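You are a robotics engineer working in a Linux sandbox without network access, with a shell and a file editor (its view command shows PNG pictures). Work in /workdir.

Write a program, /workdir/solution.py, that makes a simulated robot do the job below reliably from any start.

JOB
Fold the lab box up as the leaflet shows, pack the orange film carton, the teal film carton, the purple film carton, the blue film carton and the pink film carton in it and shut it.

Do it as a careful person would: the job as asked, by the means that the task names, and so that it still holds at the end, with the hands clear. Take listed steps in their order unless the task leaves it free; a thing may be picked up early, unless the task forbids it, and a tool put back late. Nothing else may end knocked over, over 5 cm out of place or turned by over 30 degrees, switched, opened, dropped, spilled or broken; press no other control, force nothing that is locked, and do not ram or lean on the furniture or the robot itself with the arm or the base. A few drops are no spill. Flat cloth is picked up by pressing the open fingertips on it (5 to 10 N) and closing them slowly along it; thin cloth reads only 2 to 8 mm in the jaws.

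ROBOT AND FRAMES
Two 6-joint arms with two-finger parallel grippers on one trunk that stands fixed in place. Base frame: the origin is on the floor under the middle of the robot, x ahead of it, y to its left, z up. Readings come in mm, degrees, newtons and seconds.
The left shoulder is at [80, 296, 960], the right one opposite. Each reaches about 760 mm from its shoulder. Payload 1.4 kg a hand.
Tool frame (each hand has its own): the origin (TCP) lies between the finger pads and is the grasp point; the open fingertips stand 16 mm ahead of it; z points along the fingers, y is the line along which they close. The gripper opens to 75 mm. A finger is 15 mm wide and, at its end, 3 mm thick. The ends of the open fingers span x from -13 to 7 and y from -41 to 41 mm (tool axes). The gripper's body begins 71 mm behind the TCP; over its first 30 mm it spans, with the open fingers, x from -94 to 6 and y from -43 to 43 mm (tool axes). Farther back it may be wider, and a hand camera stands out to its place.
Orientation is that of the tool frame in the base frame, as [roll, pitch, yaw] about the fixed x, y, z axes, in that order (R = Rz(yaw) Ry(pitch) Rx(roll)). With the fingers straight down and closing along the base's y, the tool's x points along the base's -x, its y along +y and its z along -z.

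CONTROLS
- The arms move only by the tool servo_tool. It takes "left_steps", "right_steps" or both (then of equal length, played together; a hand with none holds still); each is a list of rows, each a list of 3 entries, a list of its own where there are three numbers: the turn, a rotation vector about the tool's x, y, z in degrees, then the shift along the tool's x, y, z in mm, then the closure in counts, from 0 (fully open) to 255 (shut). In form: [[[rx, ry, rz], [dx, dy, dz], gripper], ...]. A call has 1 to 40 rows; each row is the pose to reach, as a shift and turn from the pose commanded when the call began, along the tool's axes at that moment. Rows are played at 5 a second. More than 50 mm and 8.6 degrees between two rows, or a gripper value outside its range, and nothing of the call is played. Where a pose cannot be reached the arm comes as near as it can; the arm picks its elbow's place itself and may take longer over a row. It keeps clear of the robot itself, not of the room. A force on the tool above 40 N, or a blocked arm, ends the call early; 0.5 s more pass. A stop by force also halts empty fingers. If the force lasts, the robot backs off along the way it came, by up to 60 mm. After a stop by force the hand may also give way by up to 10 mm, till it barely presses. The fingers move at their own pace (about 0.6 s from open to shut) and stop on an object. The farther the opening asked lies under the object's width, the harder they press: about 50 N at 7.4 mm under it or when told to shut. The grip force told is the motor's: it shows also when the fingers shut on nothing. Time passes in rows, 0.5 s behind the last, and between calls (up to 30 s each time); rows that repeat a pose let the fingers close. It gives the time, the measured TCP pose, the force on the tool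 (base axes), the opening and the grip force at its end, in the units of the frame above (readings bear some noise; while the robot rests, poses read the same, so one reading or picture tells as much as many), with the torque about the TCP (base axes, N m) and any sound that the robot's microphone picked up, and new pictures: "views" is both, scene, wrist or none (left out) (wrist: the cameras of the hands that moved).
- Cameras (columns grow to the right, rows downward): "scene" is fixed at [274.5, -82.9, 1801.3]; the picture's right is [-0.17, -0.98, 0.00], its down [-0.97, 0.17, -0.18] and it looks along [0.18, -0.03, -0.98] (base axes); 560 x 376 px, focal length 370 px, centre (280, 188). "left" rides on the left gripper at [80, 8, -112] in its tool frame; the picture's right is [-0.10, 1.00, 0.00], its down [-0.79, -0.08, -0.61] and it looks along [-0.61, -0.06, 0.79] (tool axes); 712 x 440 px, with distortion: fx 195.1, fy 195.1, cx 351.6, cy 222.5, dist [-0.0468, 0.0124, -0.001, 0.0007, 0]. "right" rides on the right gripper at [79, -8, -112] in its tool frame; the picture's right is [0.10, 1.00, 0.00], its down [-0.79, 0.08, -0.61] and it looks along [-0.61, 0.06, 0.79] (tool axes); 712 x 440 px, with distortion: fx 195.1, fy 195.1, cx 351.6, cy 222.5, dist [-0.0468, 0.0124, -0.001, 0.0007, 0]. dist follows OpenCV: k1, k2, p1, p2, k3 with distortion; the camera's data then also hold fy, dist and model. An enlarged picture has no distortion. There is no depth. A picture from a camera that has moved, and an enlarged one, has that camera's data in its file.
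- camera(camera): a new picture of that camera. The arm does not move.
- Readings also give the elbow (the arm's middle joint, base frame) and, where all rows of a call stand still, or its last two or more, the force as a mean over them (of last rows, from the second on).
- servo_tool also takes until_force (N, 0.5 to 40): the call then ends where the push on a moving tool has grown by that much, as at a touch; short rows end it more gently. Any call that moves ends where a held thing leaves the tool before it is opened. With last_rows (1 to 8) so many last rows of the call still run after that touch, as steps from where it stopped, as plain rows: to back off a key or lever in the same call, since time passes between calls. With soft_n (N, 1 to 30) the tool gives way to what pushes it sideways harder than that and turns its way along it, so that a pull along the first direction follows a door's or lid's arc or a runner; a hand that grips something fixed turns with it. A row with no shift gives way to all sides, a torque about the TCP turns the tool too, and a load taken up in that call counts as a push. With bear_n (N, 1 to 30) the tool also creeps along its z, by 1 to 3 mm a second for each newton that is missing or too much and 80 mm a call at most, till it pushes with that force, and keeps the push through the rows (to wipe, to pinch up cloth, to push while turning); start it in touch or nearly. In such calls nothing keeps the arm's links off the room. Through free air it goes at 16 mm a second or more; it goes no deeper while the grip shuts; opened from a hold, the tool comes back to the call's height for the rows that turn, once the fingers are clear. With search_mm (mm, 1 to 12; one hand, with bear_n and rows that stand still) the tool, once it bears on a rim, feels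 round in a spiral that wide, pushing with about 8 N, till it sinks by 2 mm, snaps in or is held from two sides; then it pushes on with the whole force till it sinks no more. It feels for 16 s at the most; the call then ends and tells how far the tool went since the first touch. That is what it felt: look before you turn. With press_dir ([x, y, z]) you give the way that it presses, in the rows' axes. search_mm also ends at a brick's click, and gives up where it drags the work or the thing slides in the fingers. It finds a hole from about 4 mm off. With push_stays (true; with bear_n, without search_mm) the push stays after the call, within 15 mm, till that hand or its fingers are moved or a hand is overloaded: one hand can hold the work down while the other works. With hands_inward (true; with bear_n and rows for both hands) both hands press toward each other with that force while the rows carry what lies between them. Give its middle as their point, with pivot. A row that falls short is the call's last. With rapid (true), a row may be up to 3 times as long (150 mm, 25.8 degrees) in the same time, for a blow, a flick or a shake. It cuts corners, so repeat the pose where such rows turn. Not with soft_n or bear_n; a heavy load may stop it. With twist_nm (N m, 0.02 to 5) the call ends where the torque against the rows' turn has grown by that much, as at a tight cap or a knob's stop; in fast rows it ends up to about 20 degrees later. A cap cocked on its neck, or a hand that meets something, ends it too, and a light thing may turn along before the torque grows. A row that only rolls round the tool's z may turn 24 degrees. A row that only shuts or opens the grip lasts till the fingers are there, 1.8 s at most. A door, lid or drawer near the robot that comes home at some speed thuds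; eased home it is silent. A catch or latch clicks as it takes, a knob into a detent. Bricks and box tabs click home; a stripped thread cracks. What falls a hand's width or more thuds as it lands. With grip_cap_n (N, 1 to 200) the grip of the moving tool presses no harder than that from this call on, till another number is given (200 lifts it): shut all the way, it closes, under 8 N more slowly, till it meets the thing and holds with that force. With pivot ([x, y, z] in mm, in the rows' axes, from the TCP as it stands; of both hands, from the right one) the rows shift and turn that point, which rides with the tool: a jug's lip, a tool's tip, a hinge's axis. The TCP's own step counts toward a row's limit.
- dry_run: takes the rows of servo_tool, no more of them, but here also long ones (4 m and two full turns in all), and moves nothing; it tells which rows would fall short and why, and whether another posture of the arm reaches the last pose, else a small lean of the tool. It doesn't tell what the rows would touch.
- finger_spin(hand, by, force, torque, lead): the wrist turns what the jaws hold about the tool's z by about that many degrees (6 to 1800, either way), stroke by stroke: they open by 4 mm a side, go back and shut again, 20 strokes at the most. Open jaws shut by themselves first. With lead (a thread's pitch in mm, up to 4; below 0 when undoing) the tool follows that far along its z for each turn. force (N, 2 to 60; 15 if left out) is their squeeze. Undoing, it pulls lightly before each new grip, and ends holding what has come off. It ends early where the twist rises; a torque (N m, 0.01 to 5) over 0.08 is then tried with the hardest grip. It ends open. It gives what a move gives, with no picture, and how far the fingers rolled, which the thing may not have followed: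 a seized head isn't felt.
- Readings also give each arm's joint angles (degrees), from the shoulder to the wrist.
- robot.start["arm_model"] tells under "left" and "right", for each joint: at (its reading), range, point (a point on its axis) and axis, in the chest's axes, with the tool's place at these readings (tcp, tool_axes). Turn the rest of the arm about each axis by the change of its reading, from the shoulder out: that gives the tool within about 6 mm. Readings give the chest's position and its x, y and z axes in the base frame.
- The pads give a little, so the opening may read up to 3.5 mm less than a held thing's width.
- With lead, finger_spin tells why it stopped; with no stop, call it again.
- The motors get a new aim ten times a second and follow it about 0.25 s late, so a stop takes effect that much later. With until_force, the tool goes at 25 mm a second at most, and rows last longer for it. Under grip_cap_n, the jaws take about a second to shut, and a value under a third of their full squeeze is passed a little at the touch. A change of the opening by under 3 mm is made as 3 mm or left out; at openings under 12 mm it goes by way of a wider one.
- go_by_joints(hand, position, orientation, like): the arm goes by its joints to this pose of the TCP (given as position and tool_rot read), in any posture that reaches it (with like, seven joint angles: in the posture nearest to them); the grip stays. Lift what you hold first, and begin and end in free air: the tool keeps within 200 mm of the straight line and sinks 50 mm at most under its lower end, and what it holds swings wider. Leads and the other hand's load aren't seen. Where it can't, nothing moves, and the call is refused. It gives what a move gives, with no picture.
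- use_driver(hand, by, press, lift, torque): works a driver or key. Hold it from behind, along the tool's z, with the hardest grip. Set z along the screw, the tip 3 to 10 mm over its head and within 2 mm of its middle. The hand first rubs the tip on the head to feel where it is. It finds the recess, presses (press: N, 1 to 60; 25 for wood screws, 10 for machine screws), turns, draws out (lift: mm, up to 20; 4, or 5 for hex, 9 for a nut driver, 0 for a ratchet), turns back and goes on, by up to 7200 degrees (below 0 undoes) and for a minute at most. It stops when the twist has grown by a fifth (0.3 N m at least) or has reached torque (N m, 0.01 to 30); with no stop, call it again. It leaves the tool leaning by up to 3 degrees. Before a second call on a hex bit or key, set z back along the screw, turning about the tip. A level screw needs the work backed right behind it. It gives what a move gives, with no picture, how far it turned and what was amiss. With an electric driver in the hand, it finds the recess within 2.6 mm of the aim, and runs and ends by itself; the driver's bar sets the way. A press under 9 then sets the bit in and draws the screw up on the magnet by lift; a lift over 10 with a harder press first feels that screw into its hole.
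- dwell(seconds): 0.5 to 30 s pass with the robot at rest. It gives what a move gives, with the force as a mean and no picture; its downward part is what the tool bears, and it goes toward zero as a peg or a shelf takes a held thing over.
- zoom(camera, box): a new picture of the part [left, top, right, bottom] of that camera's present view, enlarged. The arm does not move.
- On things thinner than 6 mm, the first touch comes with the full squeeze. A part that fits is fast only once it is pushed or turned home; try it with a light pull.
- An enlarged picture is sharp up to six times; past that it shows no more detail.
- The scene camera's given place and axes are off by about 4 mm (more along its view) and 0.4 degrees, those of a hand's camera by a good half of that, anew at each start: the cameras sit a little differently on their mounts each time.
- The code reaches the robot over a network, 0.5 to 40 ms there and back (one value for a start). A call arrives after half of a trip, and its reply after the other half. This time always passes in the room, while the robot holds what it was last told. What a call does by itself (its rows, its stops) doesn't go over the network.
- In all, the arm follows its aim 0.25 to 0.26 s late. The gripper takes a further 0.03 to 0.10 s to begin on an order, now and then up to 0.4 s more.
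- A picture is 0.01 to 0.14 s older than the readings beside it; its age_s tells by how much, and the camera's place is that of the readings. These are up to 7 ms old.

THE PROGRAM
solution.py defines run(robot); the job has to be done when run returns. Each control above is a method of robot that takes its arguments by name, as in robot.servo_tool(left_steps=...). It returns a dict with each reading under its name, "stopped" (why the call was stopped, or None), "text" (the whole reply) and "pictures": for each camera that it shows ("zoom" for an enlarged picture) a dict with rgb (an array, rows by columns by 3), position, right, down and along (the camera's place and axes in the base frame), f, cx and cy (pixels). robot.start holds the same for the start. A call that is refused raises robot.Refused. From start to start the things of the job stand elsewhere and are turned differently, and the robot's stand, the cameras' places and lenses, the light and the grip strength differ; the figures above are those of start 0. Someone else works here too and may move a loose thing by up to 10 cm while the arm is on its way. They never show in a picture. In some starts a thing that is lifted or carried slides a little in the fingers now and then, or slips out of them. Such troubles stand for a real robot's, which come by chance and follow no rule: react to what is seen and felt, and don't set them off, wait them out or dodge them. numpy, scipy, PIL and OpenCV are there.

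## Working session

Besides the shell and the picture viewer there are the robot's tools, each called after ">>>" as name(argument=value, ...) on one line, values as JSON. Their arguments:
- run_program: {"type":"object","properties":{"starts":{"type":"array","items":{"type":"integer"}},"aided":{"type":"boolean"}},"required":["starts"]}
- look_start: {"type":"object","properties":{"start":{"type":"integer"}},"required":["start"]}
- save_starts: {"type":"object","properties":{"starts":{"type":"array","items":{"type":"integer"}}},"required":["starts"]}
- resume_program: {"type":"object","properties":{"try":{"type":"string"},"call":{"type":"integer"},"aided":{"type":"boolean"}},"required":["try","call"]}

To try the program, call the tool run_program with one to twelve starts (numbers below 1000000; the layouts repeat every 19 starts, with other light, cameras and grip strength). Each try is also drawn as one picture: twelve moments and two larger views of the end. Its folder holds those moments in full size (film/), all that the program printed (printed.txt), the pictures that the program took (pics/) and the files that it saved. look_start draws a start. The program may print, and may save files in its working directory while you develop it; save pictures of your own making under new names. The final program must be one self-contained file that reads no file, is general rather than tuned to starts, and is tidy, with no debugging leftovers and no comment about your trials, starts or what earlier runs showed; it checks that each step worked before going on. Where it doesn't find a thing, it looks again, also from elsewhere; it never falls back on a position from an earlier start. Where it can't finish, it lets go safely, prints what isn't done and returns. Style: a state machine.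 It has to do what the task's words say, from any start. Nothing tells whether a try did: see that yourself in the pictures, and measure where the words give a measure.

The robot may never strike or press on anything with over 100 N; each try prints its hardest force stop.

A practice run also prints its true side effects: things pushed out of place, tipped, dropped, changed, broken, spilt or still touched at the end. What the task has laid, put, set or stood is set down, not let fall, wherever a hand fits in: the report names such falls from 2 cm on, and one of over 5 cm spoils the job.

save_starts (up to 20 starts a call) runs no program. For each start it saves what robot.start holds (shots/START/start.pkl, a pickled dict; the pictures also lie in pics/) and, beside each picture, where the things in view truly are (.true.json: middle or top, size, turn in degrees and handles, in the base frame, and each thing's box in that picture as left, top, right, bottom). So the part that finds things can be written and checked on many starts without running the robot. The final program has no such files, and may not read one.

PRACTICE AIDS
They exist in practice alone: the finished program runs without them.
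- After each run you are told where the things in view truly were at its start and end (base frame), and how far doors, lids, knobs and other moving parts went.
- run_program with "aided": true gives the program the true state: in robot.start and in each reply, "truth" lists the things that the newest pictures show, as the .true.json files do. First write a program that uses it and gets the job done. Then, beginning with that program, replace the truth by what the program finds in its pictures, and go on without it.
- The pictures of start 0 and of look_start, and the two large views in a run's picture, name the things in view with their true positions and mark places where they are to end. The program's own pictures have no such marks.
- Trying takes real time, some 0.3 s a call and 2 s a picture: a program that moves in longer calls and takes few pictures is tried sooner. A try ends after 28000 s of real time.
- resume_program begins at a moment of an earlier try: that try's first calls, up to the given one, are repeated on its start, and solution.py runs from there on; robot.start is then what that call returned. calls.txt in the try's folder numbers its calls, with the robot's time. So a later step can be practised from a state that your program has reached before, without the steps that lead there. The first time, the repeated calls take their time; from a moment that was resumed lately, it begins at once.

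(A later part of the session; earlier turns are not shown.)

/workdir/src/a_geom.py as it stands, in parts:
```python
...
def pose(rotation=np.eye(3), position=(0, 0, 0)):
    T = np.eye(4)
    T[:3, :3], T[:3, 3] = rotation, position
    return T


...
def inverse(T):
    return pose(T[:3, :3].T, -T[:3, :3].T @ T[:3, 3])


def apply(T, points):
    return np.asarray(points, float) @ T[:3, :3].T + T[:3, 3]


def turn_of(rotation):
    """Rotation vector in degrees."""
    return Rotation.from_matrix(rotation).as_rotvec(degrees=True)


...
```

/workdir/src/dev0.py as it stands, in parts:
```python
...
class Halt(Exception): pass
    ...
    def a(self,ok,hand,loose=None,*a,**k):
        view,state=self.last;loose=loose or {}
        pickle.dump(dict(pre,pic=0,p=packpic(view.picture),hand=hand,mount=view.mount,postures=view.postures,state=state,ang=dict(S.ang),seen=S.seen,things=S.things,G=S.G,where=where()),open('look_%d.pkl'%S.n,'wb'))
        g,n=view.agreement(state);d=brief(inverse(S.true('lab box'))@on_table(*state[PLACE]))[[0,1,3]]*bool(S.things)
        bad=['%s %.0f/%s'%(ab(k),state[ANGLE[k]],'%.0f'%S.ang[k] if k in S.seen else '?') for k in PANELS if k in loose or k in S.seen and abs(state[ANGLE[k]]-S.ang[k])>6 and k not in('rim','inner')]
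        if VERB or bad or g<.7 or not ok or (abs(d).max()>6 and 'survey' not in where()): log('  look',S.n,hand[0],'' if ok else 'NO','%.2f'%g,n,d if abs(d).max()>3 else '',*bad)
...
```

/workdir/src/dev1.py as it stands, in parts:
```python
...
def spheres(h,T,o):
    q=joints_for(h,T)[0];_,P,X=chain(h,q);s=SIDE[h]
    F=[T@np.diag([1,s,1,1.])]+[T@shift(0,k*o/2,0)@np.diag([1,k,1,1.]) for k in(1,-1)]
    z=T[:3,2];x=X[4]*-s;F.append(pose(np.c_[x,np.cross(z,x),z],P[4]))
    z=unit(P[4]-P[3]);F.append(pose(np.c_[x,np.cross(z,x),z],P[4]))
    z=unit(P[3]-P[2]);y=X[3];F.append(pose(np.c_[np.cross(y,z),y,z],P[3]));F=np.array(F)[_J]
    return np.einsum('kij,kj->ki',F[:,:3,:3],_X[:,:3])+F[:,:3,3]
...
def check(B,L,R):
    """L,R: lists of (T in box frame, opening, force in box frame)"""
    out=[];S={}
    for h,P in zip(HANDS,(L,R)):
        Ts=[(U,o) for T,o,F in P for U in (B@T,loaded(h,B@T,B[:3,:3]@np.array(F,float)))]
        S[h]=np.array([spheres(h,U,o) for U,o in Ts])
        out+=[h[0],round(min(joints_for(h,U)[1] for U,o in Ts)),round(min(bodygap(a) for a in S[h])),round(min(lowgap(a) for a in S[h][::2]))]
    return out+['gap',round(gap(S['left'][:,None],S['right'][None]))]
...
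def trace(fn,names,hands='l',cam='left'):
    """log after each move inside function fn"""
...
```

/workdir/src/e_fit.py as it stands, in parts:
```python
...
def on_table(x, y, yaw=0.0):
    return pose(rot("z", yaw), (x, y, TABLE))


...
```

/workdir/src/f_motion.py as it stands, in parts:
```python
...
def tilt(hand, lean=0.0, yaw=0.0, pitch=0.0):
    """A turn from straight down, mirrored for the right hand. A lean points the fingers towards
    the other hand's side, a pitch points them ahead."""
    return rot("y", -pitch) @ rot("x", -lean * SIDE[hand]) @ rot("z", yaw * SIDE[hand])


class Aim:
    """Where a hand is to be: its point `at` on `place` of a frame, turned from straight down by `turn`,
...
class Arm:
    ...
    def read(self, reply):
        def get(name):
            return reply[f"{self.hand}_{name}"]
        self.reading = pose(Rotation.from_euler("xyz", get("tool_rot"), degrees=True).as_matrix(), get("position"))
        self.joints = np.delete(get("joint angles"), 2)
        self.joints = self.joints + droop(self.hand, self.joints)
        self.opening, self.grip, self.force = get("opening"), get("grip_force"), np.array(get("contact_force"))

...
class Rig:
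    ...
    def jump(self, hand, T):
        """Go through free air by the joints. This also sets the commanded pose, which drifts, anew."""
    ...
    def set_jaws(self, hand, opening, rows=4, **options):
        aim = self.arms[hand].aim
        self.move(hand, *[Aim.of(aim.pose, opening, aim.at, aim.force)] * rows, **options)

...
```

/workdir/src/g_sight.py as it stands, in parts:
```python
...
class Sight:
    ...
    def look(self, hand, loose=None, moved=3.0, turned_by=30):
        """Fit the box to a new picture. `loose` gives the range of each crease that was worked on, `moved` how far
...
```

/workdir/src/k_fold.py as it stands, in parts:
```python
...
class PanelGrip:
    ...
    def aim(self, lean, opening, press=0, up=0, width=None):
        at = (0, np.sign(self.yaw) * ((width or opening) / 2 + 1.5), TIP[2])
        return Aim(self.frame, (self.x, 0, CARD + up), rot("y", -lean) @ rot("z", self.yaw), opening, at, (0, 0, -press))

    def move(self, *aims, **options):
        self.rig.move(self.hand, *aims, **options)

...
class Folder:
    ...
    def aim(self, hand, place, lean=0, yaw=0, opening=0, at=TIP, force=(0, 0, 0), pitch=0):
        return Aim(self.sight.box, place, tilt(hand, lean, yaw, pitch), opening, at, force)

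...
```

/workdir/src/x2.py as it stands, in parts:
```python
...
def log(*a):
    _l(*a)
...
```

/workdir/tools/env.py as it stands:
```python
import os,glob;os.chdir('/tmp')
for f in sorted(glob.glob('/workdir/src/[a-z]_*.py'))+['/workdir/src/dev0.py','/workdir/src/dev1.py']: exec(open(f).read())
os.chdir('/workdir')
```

```bash
cd /workdir && ./lg
```

```text
== runs/088_start5
# roll_front_wall 381 t=834
0+-0 o60.3 F0 y128| 0+0 o47.4 F7 y128| -0+2 o44.8 F10 y131| 1+18 o44.0 F7 y127| 1+26 o44.0 F6 y125|
  look 403 l  1.00 152  inner 10/10
-0+10 o59.6 F0 y126| 0+11 o47.0 F13 y127| -0+13 o43.7 F14 y131| 0+35 o42.9 F9 y126| 3+46 o41.8 F4 y125|
  look 422 l  1.00 151  inner 22/23
   426 [0, 0, 23, None, 90] l [-58 165   2] [-57 170   2] o0 [2 4 0] r [ -7 -48   3] [-14 -54   2] o0 [ 0  0 17] [388  42   1]
   428 [11, 8, 38, None, 90] l [-57 146  35] [-58 147  34] o0 [ 2  3 -4] r [ -7 -48   3] [-14 -54   2] o0 [ 0  0 18] [388  42   1]
   430 [39, 8, 38, None, 90] l [-56 124  66] [-57 121  68] o0 [ 0  2 -4] r [ -6 -49   3] [-13 -54   2] o0 [ 1  0 18] [387  42   1]
   432 [71, 8, 38, None, 90] l [-54  85  80] [-55  79  85] o42 [-1  2 -2] r [ -7 -48   3] [-14 -54   2] o0 [ 0  0 18] [387  42   2]
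   434 [90, 10, 40, None, 91] l [-54  59  71] [-55  57  72] o42 [-4  2  6] r [ -7 -48   3] [-14 -54   2] o0 [ 1  0 18] [387  42   2]
   436 [90, 14, 98, None, 91] l [-54  48  54] [-56  52  48] o42 [-3  1  6] r [ -7 -48   3] [-14 -54   2] o0 [ 1  0 17] [387  42   2]
   438 [90, 14, 106, None, 91] l [-54  47  36] [-56  44  38] o40 [-2  2  8] r [ -7 -48   3] [-13 -54   2] o0 [ 0  1 16] [387  42   2]
  TEXT 439 stopped in row 7 (left hand): the held thing left the tool; CPM go>roll_front_wall>roll_front>persist
   441 [90, 25, 119, None, 90] l [-54  51  24] [-54  50  21] o34 [-2 -2  7] r [ -7 -48   3] [-13 -55   1] o0 [-1 -1 23] [387  42   2]
   443 [90, 28, 124, None, 90] l [-56  58  24] [-54  55  22] o23 [ 2 -4  1] r [ -7 -48   3] [-12 -55   1] o0 [-2 -1 24] [388  42   1]
   445 [90, 41, 124, None, 90] l [-57  71  26] [-57  68  23] o15 [-4  2  0] r [ -7 -48   3] [-13 -55   0] o0 [-2 -1 24] [388  42   1]
   447 [90, 42, 124, None, 90] l [-57  71  26] [-55  70  24] o14 [ 2 -2 -1] r [ -7 -48   3] [-13 -55   0] o0 [-2 -1 23] [388  42   1]
   449 [90, 44, 124, 90, 90] l [-56  70  26] [-54  70  24] o14 [ 2 -1 -1] r [67 20 75] [64 21 74] o0 [-5 -3  0] [387  43   1]
   452 [90, 44, 124, None, 90] l [-56  69  26] [-54  70  24] o14 [ 2 -2 -1] r [65 74 68] [65 71 54] o0 [ 0 -1 -3] [387  44   1]
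   454 [90, 44, 124, None, 90] l [-56  69  26] [-54  70  24] o14 [ 2 -1  0] r [65 70 68] [64 63 51] o0 [ 0  0 -2] [387  44   1]
   456 [90, 63, 117, None, 90] l [-57  68  26] [-56  73  23] o8 [ 0 -1  1] r [64 77 68] [64 72 53] o0 [-2 -1 -2] [388  45   1]
   458 [90, 62, 118, None, 90] l [-57  68  26] [-56  72  23] o8 [2 0 0] r [64 71 68] [64 66 56] o0 [-1  1 -2] [388  45   1]
   460 [90, 62, 118, None, 90] l [-57  68  26] [-56  72  23] o8 [1 0 0] r [64 75 68] [60 74 54] o0 [-1  1 -2] [388  45   1]
   462 [90, 61, 119, None, 90] l [-57  68  26] [-56  72  23] o8 [ 2 -1 -1] r [64 66 68] [63 61 55] o0 [ 1  0 -2] [388  45   1]
   464 [90, 61, 119, None, 90] l [-57  68  26] [-56  72  23] o8 [ 1  0 -2] r [ 65 -28  80] [ 63 -33  68] o0 [ 6  3 -1] [388  45   1]
TROUBLE 465 the tabs did not click roll_front_wall
END 466 t=980 front 87 rim 47 inner 100 FFE 90 FS 88 NFE 90 NS 88 FBE 82 NBE 84
```

```bash
cd /workdir && cat > src/x3.py <<'E'
FROM="088_start5@456"
trace("go",["front","rim","inner"],hands="lr")
def go(tag):
    F=JOB.folder;R=JOB.rig
    def over(y, z, down=0,x=60):
        return F.aim("right", (x, y, z), 42, force=(0, 0, -down))
    R.move("right",over(70,78),pace=6);R.jump("right",R.arms["right"].command);R.arms["right"].aim=over(70,78)
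    for y in (72,):
        R.move("right",over(y,70),over(y,62),pace=4)
        for f in (3,12,22,32):
            R.move("right",*[over(y,53,f)]*4,pace=4)
        S.zoom(camera="right",box=[250,120,450,260])
        for o in (10,13,16): R.set_jaws("left",o)
        R.set_jaws("left",0,rows=8,grip_cap_n=12)
        R.set_jaws("left",0,rows=8,grip_cap_n=25)
        R.move("right",over(y,53),over(y,68),pace=4)
E
./mk '' x3
```

```text
(no output)
```

>>> resume_program(try="088_start5", call=456, aided=true)

```text
start 5: the program ran to its end; ended at 985 s after 28 calls; force stops 0; side effects: lab box front is still touched; lab box inner is still touched; picture: runs/089_start5/film.png
truly, at the start (base frame, mm): lab box middle [328.0, 95.0, 741.0], turned 176.0 degrees; orange film carton middle [562.0, 38.0, 754.0], turned 94.0 degrees; lab box inside top [328.0, 93.0, 743.0], turned 176.0 degrees; teal film carton middle [519.0, -58.0, 754.0], turned 64.0 degrees; purple film carton middle [525.0, 155.0, 754.0], turned 114.0 degrees; blue film carton middle [514.0, -151.0, 758.0], turned -91.0 degrees; pink film carton middle [354.0, -290.0, 758.0], turned -5.0 degrees; lab box front wall middle [336.0, 196.0, 741.0], turned to -0.0 degrees (shut 90.0, open 0.0); lab box wall top middle [338.0, 223.0, 741.0], turned to -0.0 degrees (shut 90.0, open 0.0); lab box inner wall middle [340.0, 250.0, 741.0], turned to 0.0 degrees (shut 90.0, open 0.0); lab box left front ear middle [441.0, 190.0, 741.0], turned to -0.0 degrees (shut 90.0, open 0.0); lab box left side middle [434.0, 87.0, 741.0], turned to -0.0 degrees (shut 90.0, open 0.0); lab box right front ear middle [230.0, 205.0, 741.0], turned to -0.0 degrees (shut 90.0, open 0.0); lab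 box right side middle [223.0, 103.0, 741.0], turned to -0.0 degrees (shut 90.0, open 0.0); lab box lid flap middle [307.0, -191.0, 741.0], turned to 0.0 degrees (shut 90.0, open 0.0); lab box lid middle [314.0, -101.0, 741.0], turned to 0.0 degrees (shut 90.0, open 0.0)
truly, at the end (base frame, mm): lab box middle [395.0, 48.0, 742.0], turned -177.0 degrees; orange film carton middle [459.0, 291.0, 754.0], turned -89.0 degrees; lab box inside top [395.0, 47.0, 743.0], turned -177.0 degrees; teal film carton middle [422.0, -317.0, 754.0], turned 45.0 degrees; purple film carton middle [541.0, 154.0, 754.0], turned -89.0 degrees; blue film carton middle [497.0, -311.0, 758.0], turned 92.0 degrees; pink film carton middle [556.0, -285.0, 758.0], turned -88.0 degrees; lab box right front ear middle [339.0, 119.0, 766.0], turned to 90.0 degrees (shut 90.0, open 0.0); lab box inner wall middle [392.0, 118.0, 769.0], turned to 120.2 degrees (shut 90.0, open 0.0); lab box wall top middle [392.0, 121.0, 791.0], turned to 59.2 degrees (shut 90.0, open 0.0); lab box front wall middle [391.0, 125.0, 766.0], turned to 90.5 degrees (shut 90.0, open 0.0); lab box right side middle [313.0, 44.0, 766.0], turned to 88.6 degrees (shut 90.0, open 0.0); lab box left side middle [478.0, 53.0, 766.0], turned to 87.8 degrees (shut 90.0, open 0.0); lab box left back ear middle [455.0, -26.0, 766.0], turned to 82.3 degrees (shut 90.0, open 0.0); lab box right back ear middle [344.0, -30.0, 766.0], turned to 84.0 degrees (shut 90.0, open 0.0); lab box back wall middle [400.0, -52.0, 742.0], turned to 0.1 degrees (shut 90.0, open 0.0)
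truly, parts that move: lab box front wall turns from 90 (shut) to 0 (open) degrees: -0 at the start, -0.1 to 90.6 on the way, 90.5 at the end; lab box wall top turns from 90 (shut) to 0 (open) degrees: -0 at the start, -0.4 to 62.8 on the way, 59.2 at the end; lab box inner wall turns from 90 (shut) to 0 (open) degrees: 0 at the start, 0 to 124.5 on the way, 120.2 at the end; lab box left front ear turns from 90 (shut) to 0 (open) degrees: -0 at the start, -0 to 93.7 on the way, 90 at the end; lab box left side turns from 90 (shut) to 0 (open) degrees: -0 at the start, -0 to 89.2 on the way, 87.8 at the end; lab box right front ear turns from 90 (shut) to 0 (open) degrees: -0 at the start, -0 to 91.4 on the way, 90 at the end; lab box right side turns from 90 (shut) to 0 (open) degrees: -0 at the start, -0 to 88.6 on the way, 88.6 at the end; lab box lid flap turns from 90 (shut) to 0 (open) degrees: 0 at the start, 0 to 0 on the way, 0 at the end
```

```bash
cd /workdir && ./lg; ls runs/089*/pics | grep zoom
```

```text
== runs/089_start5
  TIGHT 458 {'gap': -3} go
   459 [90, 63, 117] l [-57  68  26] [-56  73  23] o8 [ 0 -1  0] r [58 72 78] [51 70 66] o0 [ 6  3 -1] [388  45   1]
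  TIGHT 461 {'gap': -1} go
   462 [90, 63, 117] l [-57  68  26] [-56  73  23] o8 [ 1 -2  1] r [58 74 62] [59 75 66] o0 [-1 -1  1] [388  45   1]
   464 [90, 63, 117] l [-57  68  26] [-56  72  23] o8 [1 0 0] r [58 74 53] [52 66 41] o0 [-1  0  2] [388  45   1]
  TIGHT 465 {'gap': -3} go
   466 [90, 62, 117] l [-57  68  26] [-56  72  23] o8 [ 2 -1 -1] r [58 74 53] [52 60 31] o0 [-1 -2  6] [388  45   1]
   468 [90, 62, 117] l [-57  68  26] [-56  72  23] o8 [ 1  0 -2] r [58 74 53] [52 57 27] o0 [ 0  0 16] [388  45   1]
   470 [90, 62, 118] l [-57  68  26] [-56  72  23] o8 [ 3 -1 -1] r [58 74 53] [48 55 21] o0 [ 0  0 26] [388  45   1]
   473 [91, 59, 120] l [-55  69  26] [-55  70  23] o9 [ 0  1 -2] r [59 73 53] [49 54 20] o0 [ 0  0 25] [388  45   2]
   475 [90, 56, 116] l [-55  69  26] [-55  70  23] o13 [0 0 1] r [59 73 53] [49 54 20] o0 [ 1  1 27] [388  45   2]
   477 [89, 53, 112] l [-55  70  26] [-56  68  24] o17 [0 0 0] r [59 74 53] [50 55 21] o0 [ 0  1 25] [388  44   2]
   479 [91, 59, 121] l [-55  70  26] [-55  73  24] o8 [ 4 -2  2] r [59 74 53] [50 55 21] o0 [ 0 -1 25] [388  44   2]
   481 [91, 59, 120] l [-55  70  26] [-56  71  24] o8 [0 1 1] r [59 74 53] [50 55 21] o0 [ 0  0 26] [388  44   2]
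   483 [90, 59, 120] l [-55  70  26] [-57  71  24] o8 [ 0  0 -1] r [59 74 68] [62 71 61] o0 [ 1  1 -2] [388  44   2]
END 484 t=984 front 90 rim 59 inner 120 FFE 90 FS 88 NFE 90 NS 89 FBE 82 NBE 84
528_zoom.json
528_zoom.png
```

```bash
cd /workdir && cat > /tmp/s.py <<'E'
import sys;sys.path.insert(0,'tools')
exec(open('tools/env.py').read())
res=[]
P=np.array([(81.5,y,49.5) for y in range(-73,20,4)]+[(x,-73,47.5) for x in range(26,82,4)],float)
for xl,pl,xr,lr,yr,pr in product((-56,),(8,),(62,),(36,42,48,54),(15,25,35,50,65),(0,-7,-14)):
    L=[(Aim(np.eye(4),(xl,72,24),tilt('left',0,0,pl),12).pose,12,(0,0,0))]
    R=[(Aim(np.eye(4),(xr,y,z),tilt('right',lr,yr,pr),0,(-8,-3.5,16)).pose,0,(0,0,-f)) for y,z,f in((84,51,26),(84,66,0))]
    e=min((R[0][0][:3,:3]@(-37,s*15.5,-37) for s in(1,-1)),key=lambda v:v[2]);sl=np.degrees(np.arctan2(e[2],-e[1]))
    if not -6<sl<8: continue
    o=[check(on_table(x,40),L,R) for x in(358,392)]
    m=[min(a[i] for a in o) for i in(1,2,5,6,9)]
    B=on_table(370,40);sp=apply(inverse(B),spheres('right',B@R[0][0],0));k=(_J==0)|(_J>2)
    c=(np.linalg.norm(sp[k][:,None]-P,axis=-1)-_X[k,3][:,None]).min()
    res.append((min(m[0]*3,m[1]*2,m[2]*3,m[3]*2,m[4]),xl,pl,xr,lr,yr,pr,m,'slope',round(sl),'clear',round(c),e.round(),apply(R[0][0],[(-8,3.5,16)]).round()))
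for r in sorted(res,key=lambda r:-r[0])[:14]: print(*r)
E
python3 /tmp/s.py
```

```text
27 -56 8 62 54 15 -7 [52, 28, 41, 121, 27] slope -3 clear 27 [ 32. -44.  -2.] [[64. 88. 56.]]
23 -56 8 62 54 25 0 [52, 28, 44, 111, 23] slope -3 clear 25 [ 27. -47.  -2.] [[65. 88. 56.]]
18 -56 8 62 54 15 0 [52, 28, 45, 105, 18] slope 2 clear 29 [ 32. -44.   2.] [[64. 88. 56.]]
15 -56 8 62 48 25 0 [52, 28, 45, 111, 15] slope 3 clear 36 [ 27. -47.   3.] [[65. 88. 56.]]
14 -56 8 62 48 15 -7 [52, 28, 34, 123, 14] slope 3 clear 38 [ 32. -44.   3.] [[64. 89. 56.]]
8 -56 8 62 36 65 -14 [52, 28, 9, 189, 8] slope 6 clear 18 [  3. -54.   6.] [[69. 86. 51.]]
2 -56 8 62 48 15 -14 [52, 28, 23, 141, 2] slope -2 clear 35 [ 32. -44.  -1.] [[65. 89. 55.]]
0 -56 8 62 48 35 0 [52, 28, 36, 119, 0] slope -1 clear 27 [ 21. -50.  -0.] [[66. 88. 55.]]
-1 -56 8 62 48 25 -7 [52, 28, 37, 130, -1] slope -1 clear 34 [ 27. -47.  -1.] [[66. 88. 55.]]
-3 -56 8 62 42 65 -14 [52, 28, 6, 186, -3] slope 0 clear 8 [  2. -55.   0.] [[69. 86. 51.]]
-4 -56 8 62 36 65 -7 [52, 28, 9, 173, -4] slope 6 clear 21 [  2. -54.   6.] [[69. 86. 52.]]
-5 -56 8 62 42 35 0 [52, 28, 38, 120, -5] slope 5 clear 33 [ 21. -50.   5.] [[66. 88. 55.]]
-8 -56 8 62 36 65 0 [52, 28, 9, 157, -8] slope 7 clear 23 [  2. -54.   6.] [[68. 86. 53.]]
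-10 -56 8 62 42 25 -7 [52, 28, 28, 133, -10] slope 5 clear 44 [ 28. -47.   4.] [[65. 89. 55.]]
```

```bash
cd /workdir && cat > src/x3.py <<'E'
FROM="088_start5@449"
trace("go",["front","rim","inner"],hands="lr")
def go(tag):
    F=JOB.folder;R=JOB.rig
    def over(y, z, down=0,x=58):
        return F.aim("right", (x, y, z), 54,15,0,(-8,-3.5,16), force=(0, 0, -down),pitch=-3)
    R.move("right",over(20,80),pace=8);JOB.sight.look("right")
    R.move("right",over(85,76),over(85,62),pace=5)
    for f in (2,10,18,26):
        R.move("right",*[over(85,53,f)]*4,pace=4)
    R.move("right",over(85,53),over(85,76),over(0,85),pace=6)
E
./mk '' x3
```

```text
(no output)
```

>>> resume_program(try="088_start5", call=449, aided=true)

```text
start 5: the program ran to its end; ended at 964 s after 17 calls; force stops 0; side effects: lab box front is still touched; lab box inner is still touched; picture: runs/090_start5/film.png
truly, at the start (base frame, mm): lab box middle [328.0, 95.0, 741.0], turned 176.0 degrees; orange film carton middle [562.0, 38.0, 754.0], turned 94.0 degrees; lab box inside top [328.0, 93.0, 743.0], turned 176.0 degrees; teal film carton middle [519.0, -58.0, 754.0], turned 64.0 degrees; purple film carton middle [525.0, 155.0, 754.0], turned 114.0 degrees; blue film carton middle [514.0, -151.0, 758.0], turned -91.0 degrees; pink film carton middle [354.0, -290.0, 758.0], turned -5.0 degrees; lab box front wall middle [336.0, 196.0, 741.0], turned to -0.0 degrees (shut 90.0, open 0.0); lab box wall top middle [338.0, 223.0, 741.0], turned to -0.0 degrees (shut 90.0, open 0.0); lab box inner wall middle [340.0, 250.0, 741.0], turned to 0.0 degrees (shut 90.0, open 0.0); lab box left front ear middle [441.0, 190.0, 741.0], turned to -0.0 degrees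 (shut 90.0, open 0.0); lab box left side middle [434.0, 87.0, 741.0], turned to -0.0 degrees (shut 90.0, open 0.0); lab box right front ear middle [230.0, 205.0, 741.0], turned to -0.0 degrees (shut 90.0, open 0.0); lab box right side middle [223.0, 103.0, 741.0], turned to -0.0 degrees (shut 90.0, open 0.0); lab box lid flap middle [307.0, -191.0, 741.0], turned to 0.0 degrees (shut 90.0, open 0.0); lab box lid middle [314.0, -101.0, 741.0], turned to 0.0 degrees (shut 90.0, open 0.0)
truly, at the end (base frame, mm): lab box middle [395.0, 49.0, 741.0], turned -178.0 degrees; orange film carton middle [459.0, 291.0, 754.0], turned -89.0 degrees; lab box inside top [395.0, 47.0, 743.0], turned -178.0 degrees; teal film carton middle [422.0, -317.0, 754.0], turned 45.0 degrees; purple film carton middle [541.0, 154.0, 754.0], turned -89.0 degrees; blue film carton middle [497.0, -311.0, 758.0], turned 92.0 degrees; pink film carton middle [556.0, -285.0, 758.0], turned -88.0 degrees; lab box right front ear middle [339.0, 120.0, 766.0], turned to 89.9 degrees (shut 90.0, open 0.0); lab box inner wall middle [392.0, 119.0, 767.0], turned to 103.8 degrees (shut 90.0, open 0.0); lab box wall top middle [392.0, 121.0, 790.0], turned to 76.5 degrees (shut 90.0, open 0.0); lab box front wall middle [392.0, 125.0, 766.0], turned to 90.4 degrees (shut 90.0, open 0.0); lab box left side middle [477.0, 52.0, 766.0], turned to 88.7 degrees (shut 90.0, open 0.0); lab box right side middle [313.0, 46.0, 766.0], turned to 88.7 degrees (shut 90.0, open 0.0); lab box left back ear middle [453.0, -26.0, 766.0], turned to 82.3 degrees (shut 90.0, open 0.0); lab box left front ear middle [445.0, 124.0, 766.0], turned to 89.9 degrees (shut 90.0, open 0.0); lab box back wall middle [398.0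, -52.0, 741.0], turned to 0.0 degrees (shut 90.0, open 0.0)
truly, parts that move: lab box front wall turns from 90 (shut) to 0 (open) degrees: -0 at the start, -0.1 to 90.5 on the way, 90.4 at the end; lab box wall top turns from 90 (shut) to 0 (open) degrees: -0 at the start, -0.4 to 77 on the way, 76.5 at the end; lab box inner wall turns from 90 (shut) to 0 (open) degrees: 0 at the start, 0 to 124.5 on the way, 103.8 at the end; lab box left front ear turns from 90 (shut) to 0 (open) degrees: -0 at the start, -0 to 93.7 on the way, 89.9 at the end; lab box left side turns from 90 (shut) to 0 (open) degrees: -0 at the start, -0 to 89.2 on the way, 88.7 at the end; lab box right front ear turns from 90 (shut) to 0 (open) degrees: -0 at the start, -0 to 91.4 on the way, 89.9 at the end; lab box right side turns from 90 (shut) to 0 (open) degrees: -0 at the start, -0 to 88.7 on the way, 88.7 at the end; lab box lid flap turns from 90 (shut) to 0 (open) degrees: 0 at the start, 0 to 0 on the way, 0 at the end
```

```bash
cd /workdir && ./lg
```

```text
== runs/090_start5
   452 [90, 44, 124] l [-56  70  26] [-54  70  24] o14 [ 3 -2 -1] r [59 20 80] [55 14 63] o0 [ 6  3 -3] [387  43   1]
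   455 [90, 44, 124] l [-56  69  26] [-54  69  24] o14 [ 1 -1  0] r [57 85 62] [53 85 60] o0 [1 1 2] [387  44   1]
   457 [90, 44, 124] l [-56  69  26] [-54  70  24] o14 [ 1 -2 -1] r [57 85 53] [54 81 49] o0 [-7 -4  4] [387  44   1]
   459 [90, 45, 123] l [-57  69  26] [-55  70  24] o14 [ 1 -2 -1] r [56 85 53] [50 83 45] o0 [-2 -3 11] [388  44   1]
   461 [90, 46, 122] l [-57  68  26] [-55  69  24] o14 [ 1 -3 -1] r [56 84 53] [52 79 43] o0 [-2 -1 15] [388  45   1]
   463 [90, 77, 103] l [-57  68  26] [-55  72  23] o9 [ 1 -1 -1] r [56 84 53] [46 78 36] o0 [ 1 -1 23] [388  45   1]
   465 [90, 76, 104] l [-57  68  26] [-55  72  23] o9 [ 1 -2  0] r [57 -1 85] [56 -5 73] o0 [ 4  3 -2] [388  45   1]
END 466 t=964 front 90 rim 76 inner 104 FFE 90 FS 89 NFE 90 NS 89 FBE 82 NBE 84
```

```bash
cd /workdir && cat > src/x3.py <<'E'
FROM="090_start5@463"
trace("go",["front","rim","inner"],hands="lr")
def go(tag):
    F=JOB.folder;R=JOB.rig
    def over(y, z, down=0,x=58,lean=54):
        return F.aim("right", (x, y, z), lean,15,0,(-8,-3.5,16), force=(0, 0, -down),pitch=-3)
    def st():
        a=R.arms["right"];log(R.arms["left"].grip,turn_of(a.pose[:3,:3]@a.aim.pose[:3,:3].T).round())
    st();S.zoom(camera="left",box=[250,170,450,330]);S.zoom(camera="right",box=[270,150,430,270])
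    R.move("right",*[over(85,53,26,lean=62)]*4,pace=4);st()
    R.move("right",*[over(85,53,26,lean=45)]*4,pace=4);st()
    R.move("left",*[F.aim("left",(-56,71,26),force=(0,0,-14),pitch=8)]*4,pace=4);st()
    R.move("right",*[over(85,53,36,lean=50)]*4,pace=4);st()
    R.set_jaws("left",16)
E
./mk '' x3
```

```text
(no output)
```

>>> resume_program(try="090_start5", call=463, aided=true)

```text
start 5: the program ran to its end; ended at 969 s after 11 calls; force stops 0; side effects: lab box front is still touched; lab box inner is still touched; lab box roll is still touched; picture: runs/091_start5/film.png
truly, at the start (base frame, mm): lab box middle [328.0, 95.0, 741.0], turned 176.0 degrees; orange film carton middle [562.0, 38.0, 754.0], turned 94.0 degrees; lab box inside top [328.0, 93.0, 743.0], turned 176.0 degrees; teal film carton middle [519.0, -58.0, 754.0], turned 64.0 degrees; purple film carton middle [525.0, 155.0, 754.0], turned 114.0 degrees; blue film carton middle [514.0, -151.0, 758.0], turned -91.0 degrees; pink film carton middle [354.0, -290.0, 758.0], turned -5.0 degrees; lab box front wall middle [336.0, 196.0, 741.0], turned to -0.0 degrees (shut 90.0, open 0.0); lab box wall top middle [338.0, 223.0, 741.0], turned to -0.0 degrees (shut 90.0, open 0.0); lab box inner wall middle [340.0, 250.0, 741.0], turned to 0.0 degrees (shut 90.0, open 0.0); lab box left front ear middle [441.0, 190.0, 741.0], turned to -0.0 degrees (shut 90.0, open 0.0); lab box left side middle [434.0, 87.0, 741.0], turned to -0.0 degrees (shut 90.0, open 0.0); lab box right front ear middle [230.0, 205.0, 741.0], turned to -0.0 degrees (shut 90.0, open 0.0); lab box right side middle [223.0, 103.0, 741.0], turned to -0.0 degrees (shut 90.0, open 0.0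); lab box lid flap middle [307.0, -191.0, 741.0], turned to 0.0 degrees (shut 90.0, open 0.0); lab box lid middle [314.0, -101.0, 741.0], turned to 0.0 degrees (shut 90.0, open 0.0)
truly, at the end (base frame, mm): lab box middle [394.0, 48.0, 742.0], turned -178.0 degrees; orange film carton middle [459.0, 291.0, 754.0], turned -89.0 degrees; lab box inside top [394.0, 47.0, 743.0], turned -178.0 degrees; teal film carton middle [422.0, -317.0, 754.0], turned 45.0 degrees; purple film carton middle [541.0, 154.0, 754.0], turned -89.0 degrees; blue film carton middle [497.0, -311.0, 758.0], turned 92.0 degrees; pink film carton middle [556.0, -285.0, 758.0], turned -88.0 degrees; lab box right front ear middle [339.0, 119.0, 766.0], turned to 89.9 degrees (shut 90.0, open 0.0); lab box wall top middle [392.0, 121.0, 790.0], turned to 76.5 degrees (shut 90.0, open 0.0); lab box inner wall middle [392.0, 118.0, 767.0], turned to 103.9 degrees (shut 90.0, open 0.0); lab box front wall middle [392.0, 125.0, 766.0], turned to 90.4 degrees (shut 90.0, open 0.0); lab box right side middle [312.0, 45.0, 766.0], turned to 88.7 degrees (shut 90.0, open 0.0); lab box left side middle [476.0, 51.0, 766.0], turned to 88.7 degrees (shut 90.0, open 0.0); lab box right back ear middle [342.0, -30.0, 766.0], turned to 84.1 degrees (shut 90.0, open 0.0); lab box left back ear middle [452.0, -27.0, 766.0], turned to 82.3 degrees (shut 90.0, open 0.0); lab box back wall middle [398.0, -53.0, 742.0], turned to -0.0 degrees (shut 90.0, open 0.0)
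truly, parts that move: lab box front wall turns from 90 (shut) to 0 (open) degrees: -0 at the start, -0 to 90.5 on the way, 90.4 at the end; lab box wall top turns from 90 (shut) to 0 (open) degrees: -0 at the start, -0 to 77 on the way, 76.5 at the end; lab box inner wall turns from 90 (shut) to 0 (open) degrees: 0 at the start, 0 to 123.6 on the way, 103.9 at the end; lab box left front ear turns from 90 (shut) to 0 (open) degrees: -0 at the start, -0 to -0 on the way, -0 at the end; lab box left side turns from 90 (shut) to 0 (open) degrees: -0 at the start, -0 to 88.7 on the way, 88.7 at the end; lab box right front ear turns from 90 (shut) to 0 (open) degrees: -0 at the start, -0 to 90 on the way, 89.9 at the end; lab box right side turns from 90 (shut) to 0 (open) degrees: -0 at the start, -0 to 88.7 on the way, 88.7 at the end; lab box lid flap turns from 90 (shut) to 0 (open) degrees: 0 at the start, 0 to 0 on the way, 0 at the end
```

```bash
cd /workdir && ./lg; python3 -c "
import cv2,glob,numpy as np
f=sorted(glob.glob('runs/091*/pics/*zoom.png'));i=[cv2.imread(x) for x in f];i=[cv2.resize(x,(int(x.shape[1]*420/x.shape[0]),420)) for x in i];cv2.imwrite('view/m.png',np.hstack(i))"
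```

```text
== runs/091_start5
29.2 [-3.  2. -0.]
   468 [90, 77, 104] l [-56  68  26] [-54  72  23] o9 [ 2 -1 -3] r [57 84 53] [47 76 31] o0 [ 0  0 26] [387  45   1]
29.8 [-3.  2. -0.]
   470 [90, 77, 104] l [-56  68  26] [-54  72  23] o9 [ 1 -1  0] r [57 84 53] [46 78 34] o0 [-1 -2 25] [387  45   1]
29.5 [-2.  3.  0.]
   472 [90, 77, 104] l [-57  69  26] [-55  71  22] o9 [ 4 -1 10] r [57 84 53] [47 78 34] o0 [-1  0 24] [387  45   1]
29.4 [-2.  3.  0.]
  TEXT 473 stopped in row 6 (right hand): the arm was blocked; CPM go
CRASH Trouble('stopped in row 6 (right hand): the arm was blocked; the commanded pose is now the measured one') [('go', 1845), ('move', 618), ('w', 1707), ('move_together', 637), ('dplay', 1820), ('play', 653)]
END 474 t=968 front 90 rim 76 inner 104 FFE 90 FS 89 NFE 90 NS 89 FBE 82 NBE 84
```

View /workdir/view/m.png

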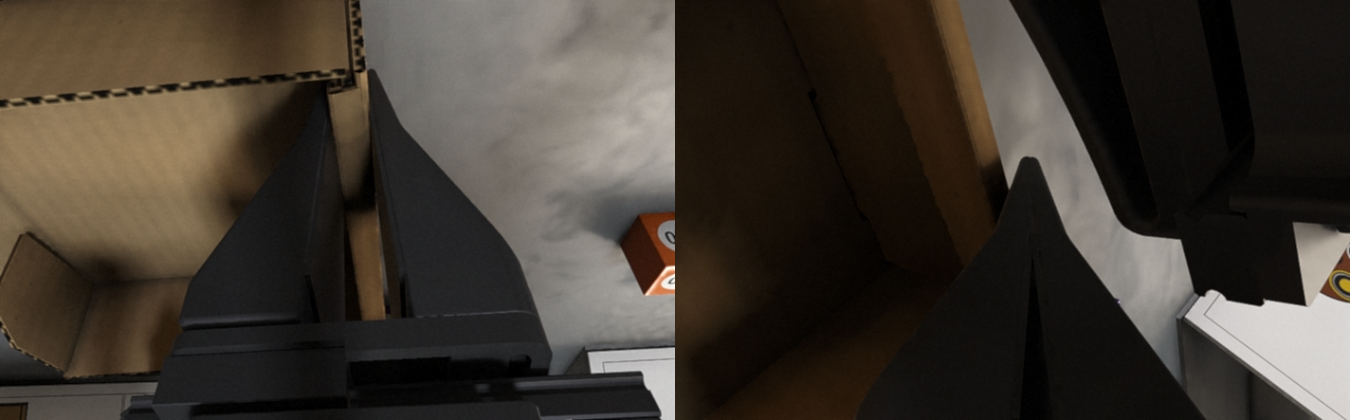

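```bash
cd /workdir && cat > src/x3.py <<'E'
FROM="090_start5@463"
trace("go",["front","rim","inner"],hands="lr")
def go(tag):
    F=JOB.folder;R=JOB.rig
    def over(y, z, down=0,x=58,lean=54):
        return F.aim("right", (x, y, z), lean,15,0,(-8,-3.5,16), force=(0, 0, -down),pitch=-3)
    def st(): log(R.arms["left"].grip,[S.ang[k] for k in("front","rim","inner")])
    for o in (9,12,15):
        R.set_jaws("left",o,grip_cap_n=200);st()
        if R.clicks: break
        R.move("right",*[over(85,53,5)]*2,*[over(85,53,26)]*4,pace=4);st()
        if R.clicks: break
E
./mk '' x3; grep -n "click" runs/*/log.txt runs/*/printed.txt | head -8; grep -n -B3 -A12 "grip_cap_n=12" src/x1.py | head -50
```

```text
runs/052_start5/log.txt:3:TEXT 345 heard: click, click
runs/078_start5/log.txt:25:TROUBLE 409 the tabs did not click roll_front_wall
runs/079_start5/log.txt:25:TROUBLE 411 the tabs did not click roll_front_wall
runs/080_start5/log.txt:34:TROUBLE 466 the tabs did not click roll_front_wall
runs/082_start5/log.txt:76:TROUBLE 554 the tabs did not click roll_front_wall
runs/085_start5/log.txt:17:TROUBLE 457 the tabs did not click roll_front_wall
runs/086_start5/log.txt:22:TROUBLE 476 the tabs did not click roll_front_wall
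runs/088_start5/log.txt:26:TROUBLE 465 the tabs did not click roll_front_wall
```

>>> resume_program(try="090_start5", call=463, aided=true)

```text
start 5: the program ran to its end; ended at 974 s after 14 calls; force stops 0; side effects: lab box roll is still touched; picture: runs/092_start5/film.png
truly, at the start (base frame, mm): lab box middle [328.0, 95.0, 741.0], turned 176.0 degrees; orange film carton middle [562.0, 38.0, 754.0], turned 94.0 degrees; lab box inside top [328.0, 93.0, 743.0], turned 176.0 degrees; teal film carton middle [519.0, -58.0, 754.0], turned 64.0 degrees; purple film carton middle [525.0, 155.0, 754.0], turned 114.0 degrees; blue film carton middle [514.0, -151.0, 758.0], turned -91.0 degrees; pink film carton middle [354.0, -290.0, 758.0], turned -5.0 degrees; lab box front wall middle [336.0, 196.0, 741.0], turned to -0.0 degrees (shut 90.0, open 0.0); lab box wall top middle [338.0, 223.0, 741.0], turned to -0.0 degrees (shut 90.0, open 0.0); lab box inner wall middle [340.0, 250.0, 741.0], turned to 0.0 degrees (shut 90.0, open 0.0); lab box left front ear middle [441.0, 190.0, 741.0], turned to -0.0 degrees (shut 90.0, open 0.0); lab box left side middle [434.0, 87.0, 741.0], turned to -0.0 degrees (shut 90.0, open 0.0); lab box right front ear middle [230.0, 205.0, 741.0], turned to -0.0 degrees (shut 90.0, open 0.0); lab box right side middle [223.0, 103.0, 741.0], turned to -0.0 degrees (shut 90.0, open 0.0); lab box lid flap middle [307.0, -191.0, 741.0], turned to 0.0 degrees (shut 90.0, open 0.0); lab box lid middle [314.0, -101.0, 741.0], turned to 0.0 degrees (shut 90.0, open 0.0)
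truly, at the end (base frame, mm): lab box middle [395.0, 48.0, 742.0], turned -178.0 degrees; orange film carton middle [459.0, 291.0, 754.0], turned -89.0 degrees; lab box inside top [395.0, 47.0, 743.0], turned -178.0 degrees; teal film carton middle [422.0, -317.0, 754.0], turned 45.0 degrees; purple film carton middle [541.0, 154.0, 754.0], turned -89.0 degrees; blue film carton middle [497.0, -311.0, 758.0], turned 92.0 degrees; pink film carton middle [556.0, -285.0, 758.0], turned -88.0 degrees; lab box right front ear middle [339.0, 119.0, 766.0], turned to 89.6 degrees (shut 90.0, open 0.0); lab box wall top middle [392.0, 122.0, 790.0], turned to 77.7 degrees (shut 90.0, open 0.0); lab box inner wall middle [392.0, 118.0, 767.0], turned to 101.3 degrees (shut 90.0, open 0.0); lab box front wall middle [392.0, 125.0, 766.0], turned to 89.7 degrees (shut 90.0, open 0.0); lab box right side middle [313.0, 45.0, 766.0], turned to 88.7 degrees (shut 90.0, open 0.0); lab box left side middle [477.0, 52.0, 766.0], turned to 88.7 degrees (shut 90.0, open 0.0); lab box right back ear middle [343.0, -30.0, 766.0], turned to 84.0 degrees (shut 90.0, open 0.0); lab box left back ear middle [453.0, -26.0, 766.0], turned to 82.3 degrees (shut 90.0, open 0.0); lab box back wall middle [399.0, -52.0, 742.0], turned to -0.0 degrees (shut 90.0, open 0.0)
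truly, parts that move: lab box front wall turns from 90 (shut) to 0 (open) degrees: -0 at the start, -0 to 90.5 on the way, 89.7 at the end; lab box wall top turns from 90 (shut) to 0 (open) degrees: -0 at the start, -0 to 77.7 on the way, 77.7 at the end; lab box inner wall turns from 90 (shut) to 0 (open) degrees: 0 at the start, 0 to 103.4 on the way, 101.3 at the end; lab box left front ear turns from 90 (shut) to 0 (open) degrees: -0 at the start, -0 to -0 on the way, -0 at the end; lab box left side turns from 90 (shut) to 0 (open) degrees: -0 at the start, -0 to 88.7 on the way, 88.7 at the end; lab box right front ear turns from 90 (shut) to 0 (open) degrees: -0 at the start, -0 to 90 on the way, 89.6 at the end; lab box right side turns from 90 (shut) to 0 (open) degrees: -0 at the start, -0 to 88.7 on the way, 88.7 at the end; lab box lid flap turns from 90 (shut) to 0 (open) degrees: 0 at the start, 0 to 0 on the way, 0 at the end
```

```bash
cd /workdir && ./lg
```

```text
== runs/092_start5
  TIGHT 465 {'gap': 0} go>set_jaws
   466 [90, 78, 101] l [-57  69  26] [-57  70  23] o10 [1 1 0] r [56 85 53] [46 79 36] o0 [ 1  1 21] [388  44   1]
0.8 [90.3, 77.5, 101.4]
   468 [90, 77, 103] l [-57  69  26] [-58  70  23] o9 [0 2 0] r [56 85 53] [48 76 36] o0 [-1  1 21] [388  44   1]
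6.0 [90.5, 77.4, 102.9]
   470 [90, 77, 102] l [-57  69  26] [-57  72  23] o13 [ 1  1 -1] r [56 85 53] [48 76 36] o0 [ 0  2 20] [388  44   1]
0.0 [90.5, 77.4, 101.6]
  TIGHT 471 {'gap': -5} go
   472 [90, 78, 101] l [-57  69  26] [-57  72  23] o13 [-1 -1 -1] r [56 85 53] [47 79 37] o0 [-2 -1 21] [388  44   1]
0.0 [89.6, 77.6, 101.4]
  TIGHT 473 {'gap': -1} go>set_jaws
   474 [90, 78, 101] l [-57  69  26] [-59  70  23] o16 [ 0 -1 -1] r [56 85 53] [47 79 37] o0 [ 0 -1 21] [388  44   1]
0.1 [89.6, 77.6, 101.3]
   476 [90, 78, 101] l [-57  69  26] [-59  70  23] o16 [ 0  0 -1] r [56 85 53] [48 77 35] o0 [ 2  2 22] [388  44   1]
0.0 [89.7, 77.7, 101.3]
END 477 t=974 front 90 rim 78 inner 101 FFE 90 FS 89 NFE 90 NS 89 FBE 82 NBE 84
```

```bash
cd /workdir && cat runs/052_start5/log.txt | cut -c1-220 | head -20; tail -8 runs/051_start5/log.txt | cut -c1-220; ls runs/052_start5 | head; grep -n -B8 -A10 "grip_cap_n" src/x1.py | cut -c1-200 | head -50
```

```text
12 [90.0, 69.4, 110.6] [-29.1  68.6  25.7] 9.2 10.7 [ 3.8 -1.9 -0.3] (344.0, 23.0)
10 [90.0, 78.5, 101.9] [-30.   68.1  22.9] 9.2 11.2 [ 0.2  0.1 12.6] (344.0, 23.0)
TEXT 345 heard: click, click
20 [89.8, 80.9, 99.6] [-29.4  70.    7.9] 9.2 12.4 [ 0.2 -0.9 15.4] (344.0, 23.0)
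28 [90.0, 81.1, 99.4] [-31.3  68.3   0.8] 9.2 11.9 [ 0.6 -0.3 19.7] (344.0, 23.0)
open [89.5, 80.9, 98.2] [-29.6  61.8  23.7] 22.2 0.0 [ 0.4 -0.5 -2.3] (344.0, 25.0)
20 [90.1, 80.5, 99.9] [-30.2  66.6  24.6] 9.2 17.4 [ 3.7 -1.9 -0.1] (344.0, 25.0)
10 [90.1, 80.5, 99.9] [-29.4  67.4  22.6] 9.2 17.1 [ 0.9 -0.1 12.7] (344.0, 25.0)
20 [90.1, 80.6, 99.9] [-29.9  68.1  18.3] 9.2 19.1 [ 0.1 -0.1 21.7] (344.0, 25.0)
28 [90.5, 80.7, 99.7] [-30.5  68.1   1.3] 9.2 17.6 [ 1.5 -0.7 20. ] (345.0, 25.0)
open [89.5, 80.5, 98.5] [-30.1  62.2  24.9] 22.2 0.1 [-0.2 -0.4 -2.5] (345.0, 26.0)
up [89.5, 80.5, 98.5] [-26.7  47.2 100.7] 40.0 0.1 [ 0.5  1.6 -1.9] (345.0, 26.0)
SAVED 362
TIGHT 343 {'gap': -12}
TEXT 343 right hand out of reach, approached as far as the arm can: row 20 (row 20: the arm would meet the other arm; short by 13.0 mm and 0.0 degrees)
CRASH Trouble('a pose was out of reach') [('run', 633), ('move', 393), ('move_together', 412), ('play', 620), ('play', 430)]
calls.txt
film
film.png
log.txt
pics
printed.txt
solution.py
104-        R=rot('y',-t);r=length-np.interp(t,(45,90),(0,10));s=np.sin(np.radians(t))
105-        return Aim(F,R@(r,0,-1.5)+(4*s+out,0,1.5+up-np.interp(t,(45,90),(9,0))),turn,0,force=R@(0,0,f))
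106-    t0=max(25,S.ang[name]);rig.move(h,A(t0,up=65,out=10),A(t0,out=10))
107-    rig.move(h,*[A(t,np.interp(t,(t0,50,120,top),(1,3,3,press))) for t in np.linspace(t0,top,24)],pace=5);rig.wait(12)
108-    log(name,top,S.angs(name),S.box(),rig.arms[h].force,apply(inverse(F)@rig.arms[h].pose,TIP))
109-    rig.move(h,A(top-10),A(top*.75),A(top*.6,up=3),A(top*.45,up=3),A(top*.3,up=15),A(top*.3,up=60),pace=8);log('  rest',S.angs(name))
110-def carry(rig,B1):
111-    h='left';B=S.B;A=lambda B,z,o:Aim(B,(0,73,z),np.eye(3),o)
112:    rig.move(h,A(B,100,35),A(B,15,35));rig.move(h,*[A(B,15,0)]*5,grip_cap_n=200);rig.move(h,A(B,17,0),A(B1,17,0),A(B1,15,0),pace=8);rig.move(h,*[A(B1,15,35)]*3,A(B1,100,35));S.B=B1;S.peek((0,0,0))
113-def drag(rig,W,F=4,mu=.7):
114-    S.peek((0,0,0));B=S.B;P={'left':(20,90),'right':(20,-130)};b=S.box();paths={}
115-    def A(h,s,z,f,m=0):
116-        T=blend(B,W,s);d=unit(apply(W,(*P[h],0))-apply(B,(*P[h],0)))
117-        return Aim(np.eye(4),apply(T,(*P[h],z)),rot('x',-10*SIDE[h]),0,force=m*f*d-(0,0,f))
118-    rig.move_together({h:[A(h,0,60,0),A(h,0,12,0)] for h in HANDS})
119-    rig.move_together({h:[A(h,0,1,F),A(h,0,1,F,mu),*[A(h,s,1,F,mu) for s in(.25,.5,.75,1,1)]] for h in HANDS},pace=6);S.peek((0,0,0))
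120-    log(F,b,S.box(),*[(rig.arms[h].force,tipB(rig,h)-(*P[h],0)) for h in HANDS])
121-    rig.move_together({h:[A(h,1,1,F),A(h,1,30,0),A(h,1,60,0)] for h in HANDS},pace=10);S.peek((0,0,0));log('  ',S.box())
122-def lay_over(rig,h,name,length,turn,top=160,along=0,press=6):
```

```bash
cd /workdir && cat > src/x3.py <<'E'
FROM="092_start5@472"
trace("go",["front","rim","inner"],hands="lr")
def go(tag):
    F=JOB.folder;R=JOB.rig
    def over(y, z, down=0,x=58,lean=54):
        return F.aim("right", (x, y, z), lean,15,0,(-8,-3.5,16), force=(0, 0, -down),pitch=-3)
    def st(): log(R.arms["left"].grip,[S.ang[k] for k in("front","rim","inner")])
    for l in (59,64,69):
        R.move("right",*[over(85,53,26,lean=l)]*4,pace=4);st()
E
./mk '' x3
```

```text
(no output)
```

>>> resume_program(try="092_start5", call=472, aided=true)

```text
start 5: the program ran to its end; ended at 976 s after 8 calls; force stops 0; side effects: lab box roll is still touched; lab box left side is still touched; picture: runs/093_start5/film.png
truly, at the start (base frame, mm): lab box middle [328.0, 95.0, 741.0], turned 176.0 degrees; orange film carton middle [562.0, 38.0, 754.0], turned 94.0 degrees; lab box inside top [328.0, 93.0, 743.0], turned 176.0 degrees; teal film carton middle [519.0, -58.0, 754.0], turned 64.0 degrees; purple film carton middle [525.0, 155.0, 754.0], turned 114.0 degrees; blue film carton middle [514.0, -151.0, 758.0], turned -91.0 degrees; pink film carton middle [354.0, -290.0, 758.0], turned -5.0 degrees; lab box front wall middle [336.0, 196.0, 741.0], turned to -0.0 degrees (shut 90.0, open 0.0); lab box wall top middle [338.0, 223.0, 741.0], turned to -0.0 degrees (shut 90.0, open 0.0); lab box inner wall middle [340.0, 250.0, 741.0], turned to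 0.0 degrees (shut 90.0, open 0.0); lab box left front ear middle [441.0, 190.0, 741.0], turned to -0.0 degrees (shut 90.0, open 0.0); lab box left side middle [434.0, 87.0, 741.0], turned to -0.0 degrees (shut 90.0, open 0.0); lab box right front ear middle [230.0, 205.0, 741.0], turned to -0.0 degrees (shut 90.0, open 0.0); lab box right side middle [223.0, 103.0, 741.0], turned to -0.0 degrees (shut 90.0, open 0.0); lab box lid flap middle [307.0, -191.0, 741.0], turned to 0.0 degrees (shut 90.0, open 0.0); lab box lid middle [314.0, -101.0, 741.0], turned to 0.0 degrees (shut 90.0, open 0.0)
truly, at the end (base frame, mm): lab box middle [395.0, 49.0, 747.0], turned -178.0 degrees; orange film carton middle [459.0, 291.0, 754.0], turned -89.0 degrees; lab box inside top [396.0, 47.0, 749.0], turned -178.0 degrees; teal film carton middle [422.0, -317.0, 754.0], turned 45.0 degrees; purple film carton middle [541.0, 154.0, 754.0], turned -89.0 degrees; blue film carton middle [497.0, -311.0, 758.0], turned 92.0 degrees; pink film carton middle [556.0, -285.0, 758.0], turned -88.0 degrees; lab box right front ear middle [342.0, 120.0, 776.0], turned to 90.2 degrees (shut 90.0, open 0.0); lab box wall top middle [396.0, 122.0, 796.0], turned to 86.1 degrees (shut 90.0, open 0.0); lab box inner wall middle [394.0, 118.0, 772.0], turned to 93.1 degrees (shut 90.0, open 0.0); lab box front wall middle [394.0, 125.0, 772.0], turned to 90.4 degrees (shut 90.0, open 0.0); lab box right side middle [316.0, 46.0, 778.0], turned to 89.1 degrees (shut 90.0, open 0.0); lab box left side middle [478.0, 52.0, 766.0], turned to 90.9 degrees (shut 90.0, open 0.0); lab box left back ear middle [454.0, -26.0, 767.0], turned to 82.3 degrees (shut 90.0, open 0.0); lab box right back ear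 middle [345.0, -29.0, 776.0], turned to 84.0 degrees (shut 90.0, open 0.0); lab box back wall middle [399.0, -52.0, 748.0], turned to 1.4 degrees (shut 90.0, open 0.0)
truly, parts that move: lab box front wall turns from 90 (shut) to 0 (open) degrees: -0 at the start, -0 to 90.5 on the way, 90.4 at the end; lab box wall top turns from 90 (shut) to 0 (open) degrees: -0 at the start, -0 to 86.1 on the way, 86.1 at the end; lab box inner wall turns from 90 (shut) to 0 (open) degrees: 0 at the start, 0 to 103.4 on the way, 93.1 at the end; lab box left front ear turns from 90 (shut) to 0 (open) degrees: -0 at the start, -0 to -0 on the way, -0 at the end; lab box left side turns from 90 (shut) to 0 (open) degrees: -0 at the start, -0 to 90.9 on the way, 90.9 at the end; lab box right front ear turns from 90 (shut) to 0 (open) degrees: -0 at the start, -0 to 90.4 on the way, 90.2 at the end; lab box right side turns from 90 (shut) to 0 (open) degrees: -0 at the start, -0 to 89.1 on the way, 89.1 at the end; lab box lid flap turns from 90 (shut) to 0 (open) degrees: 0 at the start, 0 to 0 on the way, 0 at the end
```

```bash
cd /workdir && ./lg
```

```text
== runs/093_start5
  TEXT 474 heard: click, click go
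   475 [90, 81, 99] l [-57  69  26] [-57  72  23] o13 [ 0  0 -2] r [56 85 53] [46 76 30] o0 [ 0  0 26] [388  44   1]
0.1 [90.5, 80.8, 99.1]
   477 [90, 84, 96] l [-57  69  26] [-57  72  23] o13 [ 0  0 -2] r [56 85 53] [47 76 30] o0 [-2  0 29] [388  44   1]
0.0 [90.5, 83.6, 96.4]
   479 [90, 86, 93] l [-57  68  26] [-58  71  23] o13 [ 0  0 -2] r [56 84 53] [50 76 32] o0 [-1 -2 31] [388  45   1]
0.1 [90.4, 86.1, 93.1]
END 480 t=976 front 90 rim 86 inner 93 FFE 90 FS 91 NFE 90 NS 89 FBE 82 NBE 84
```

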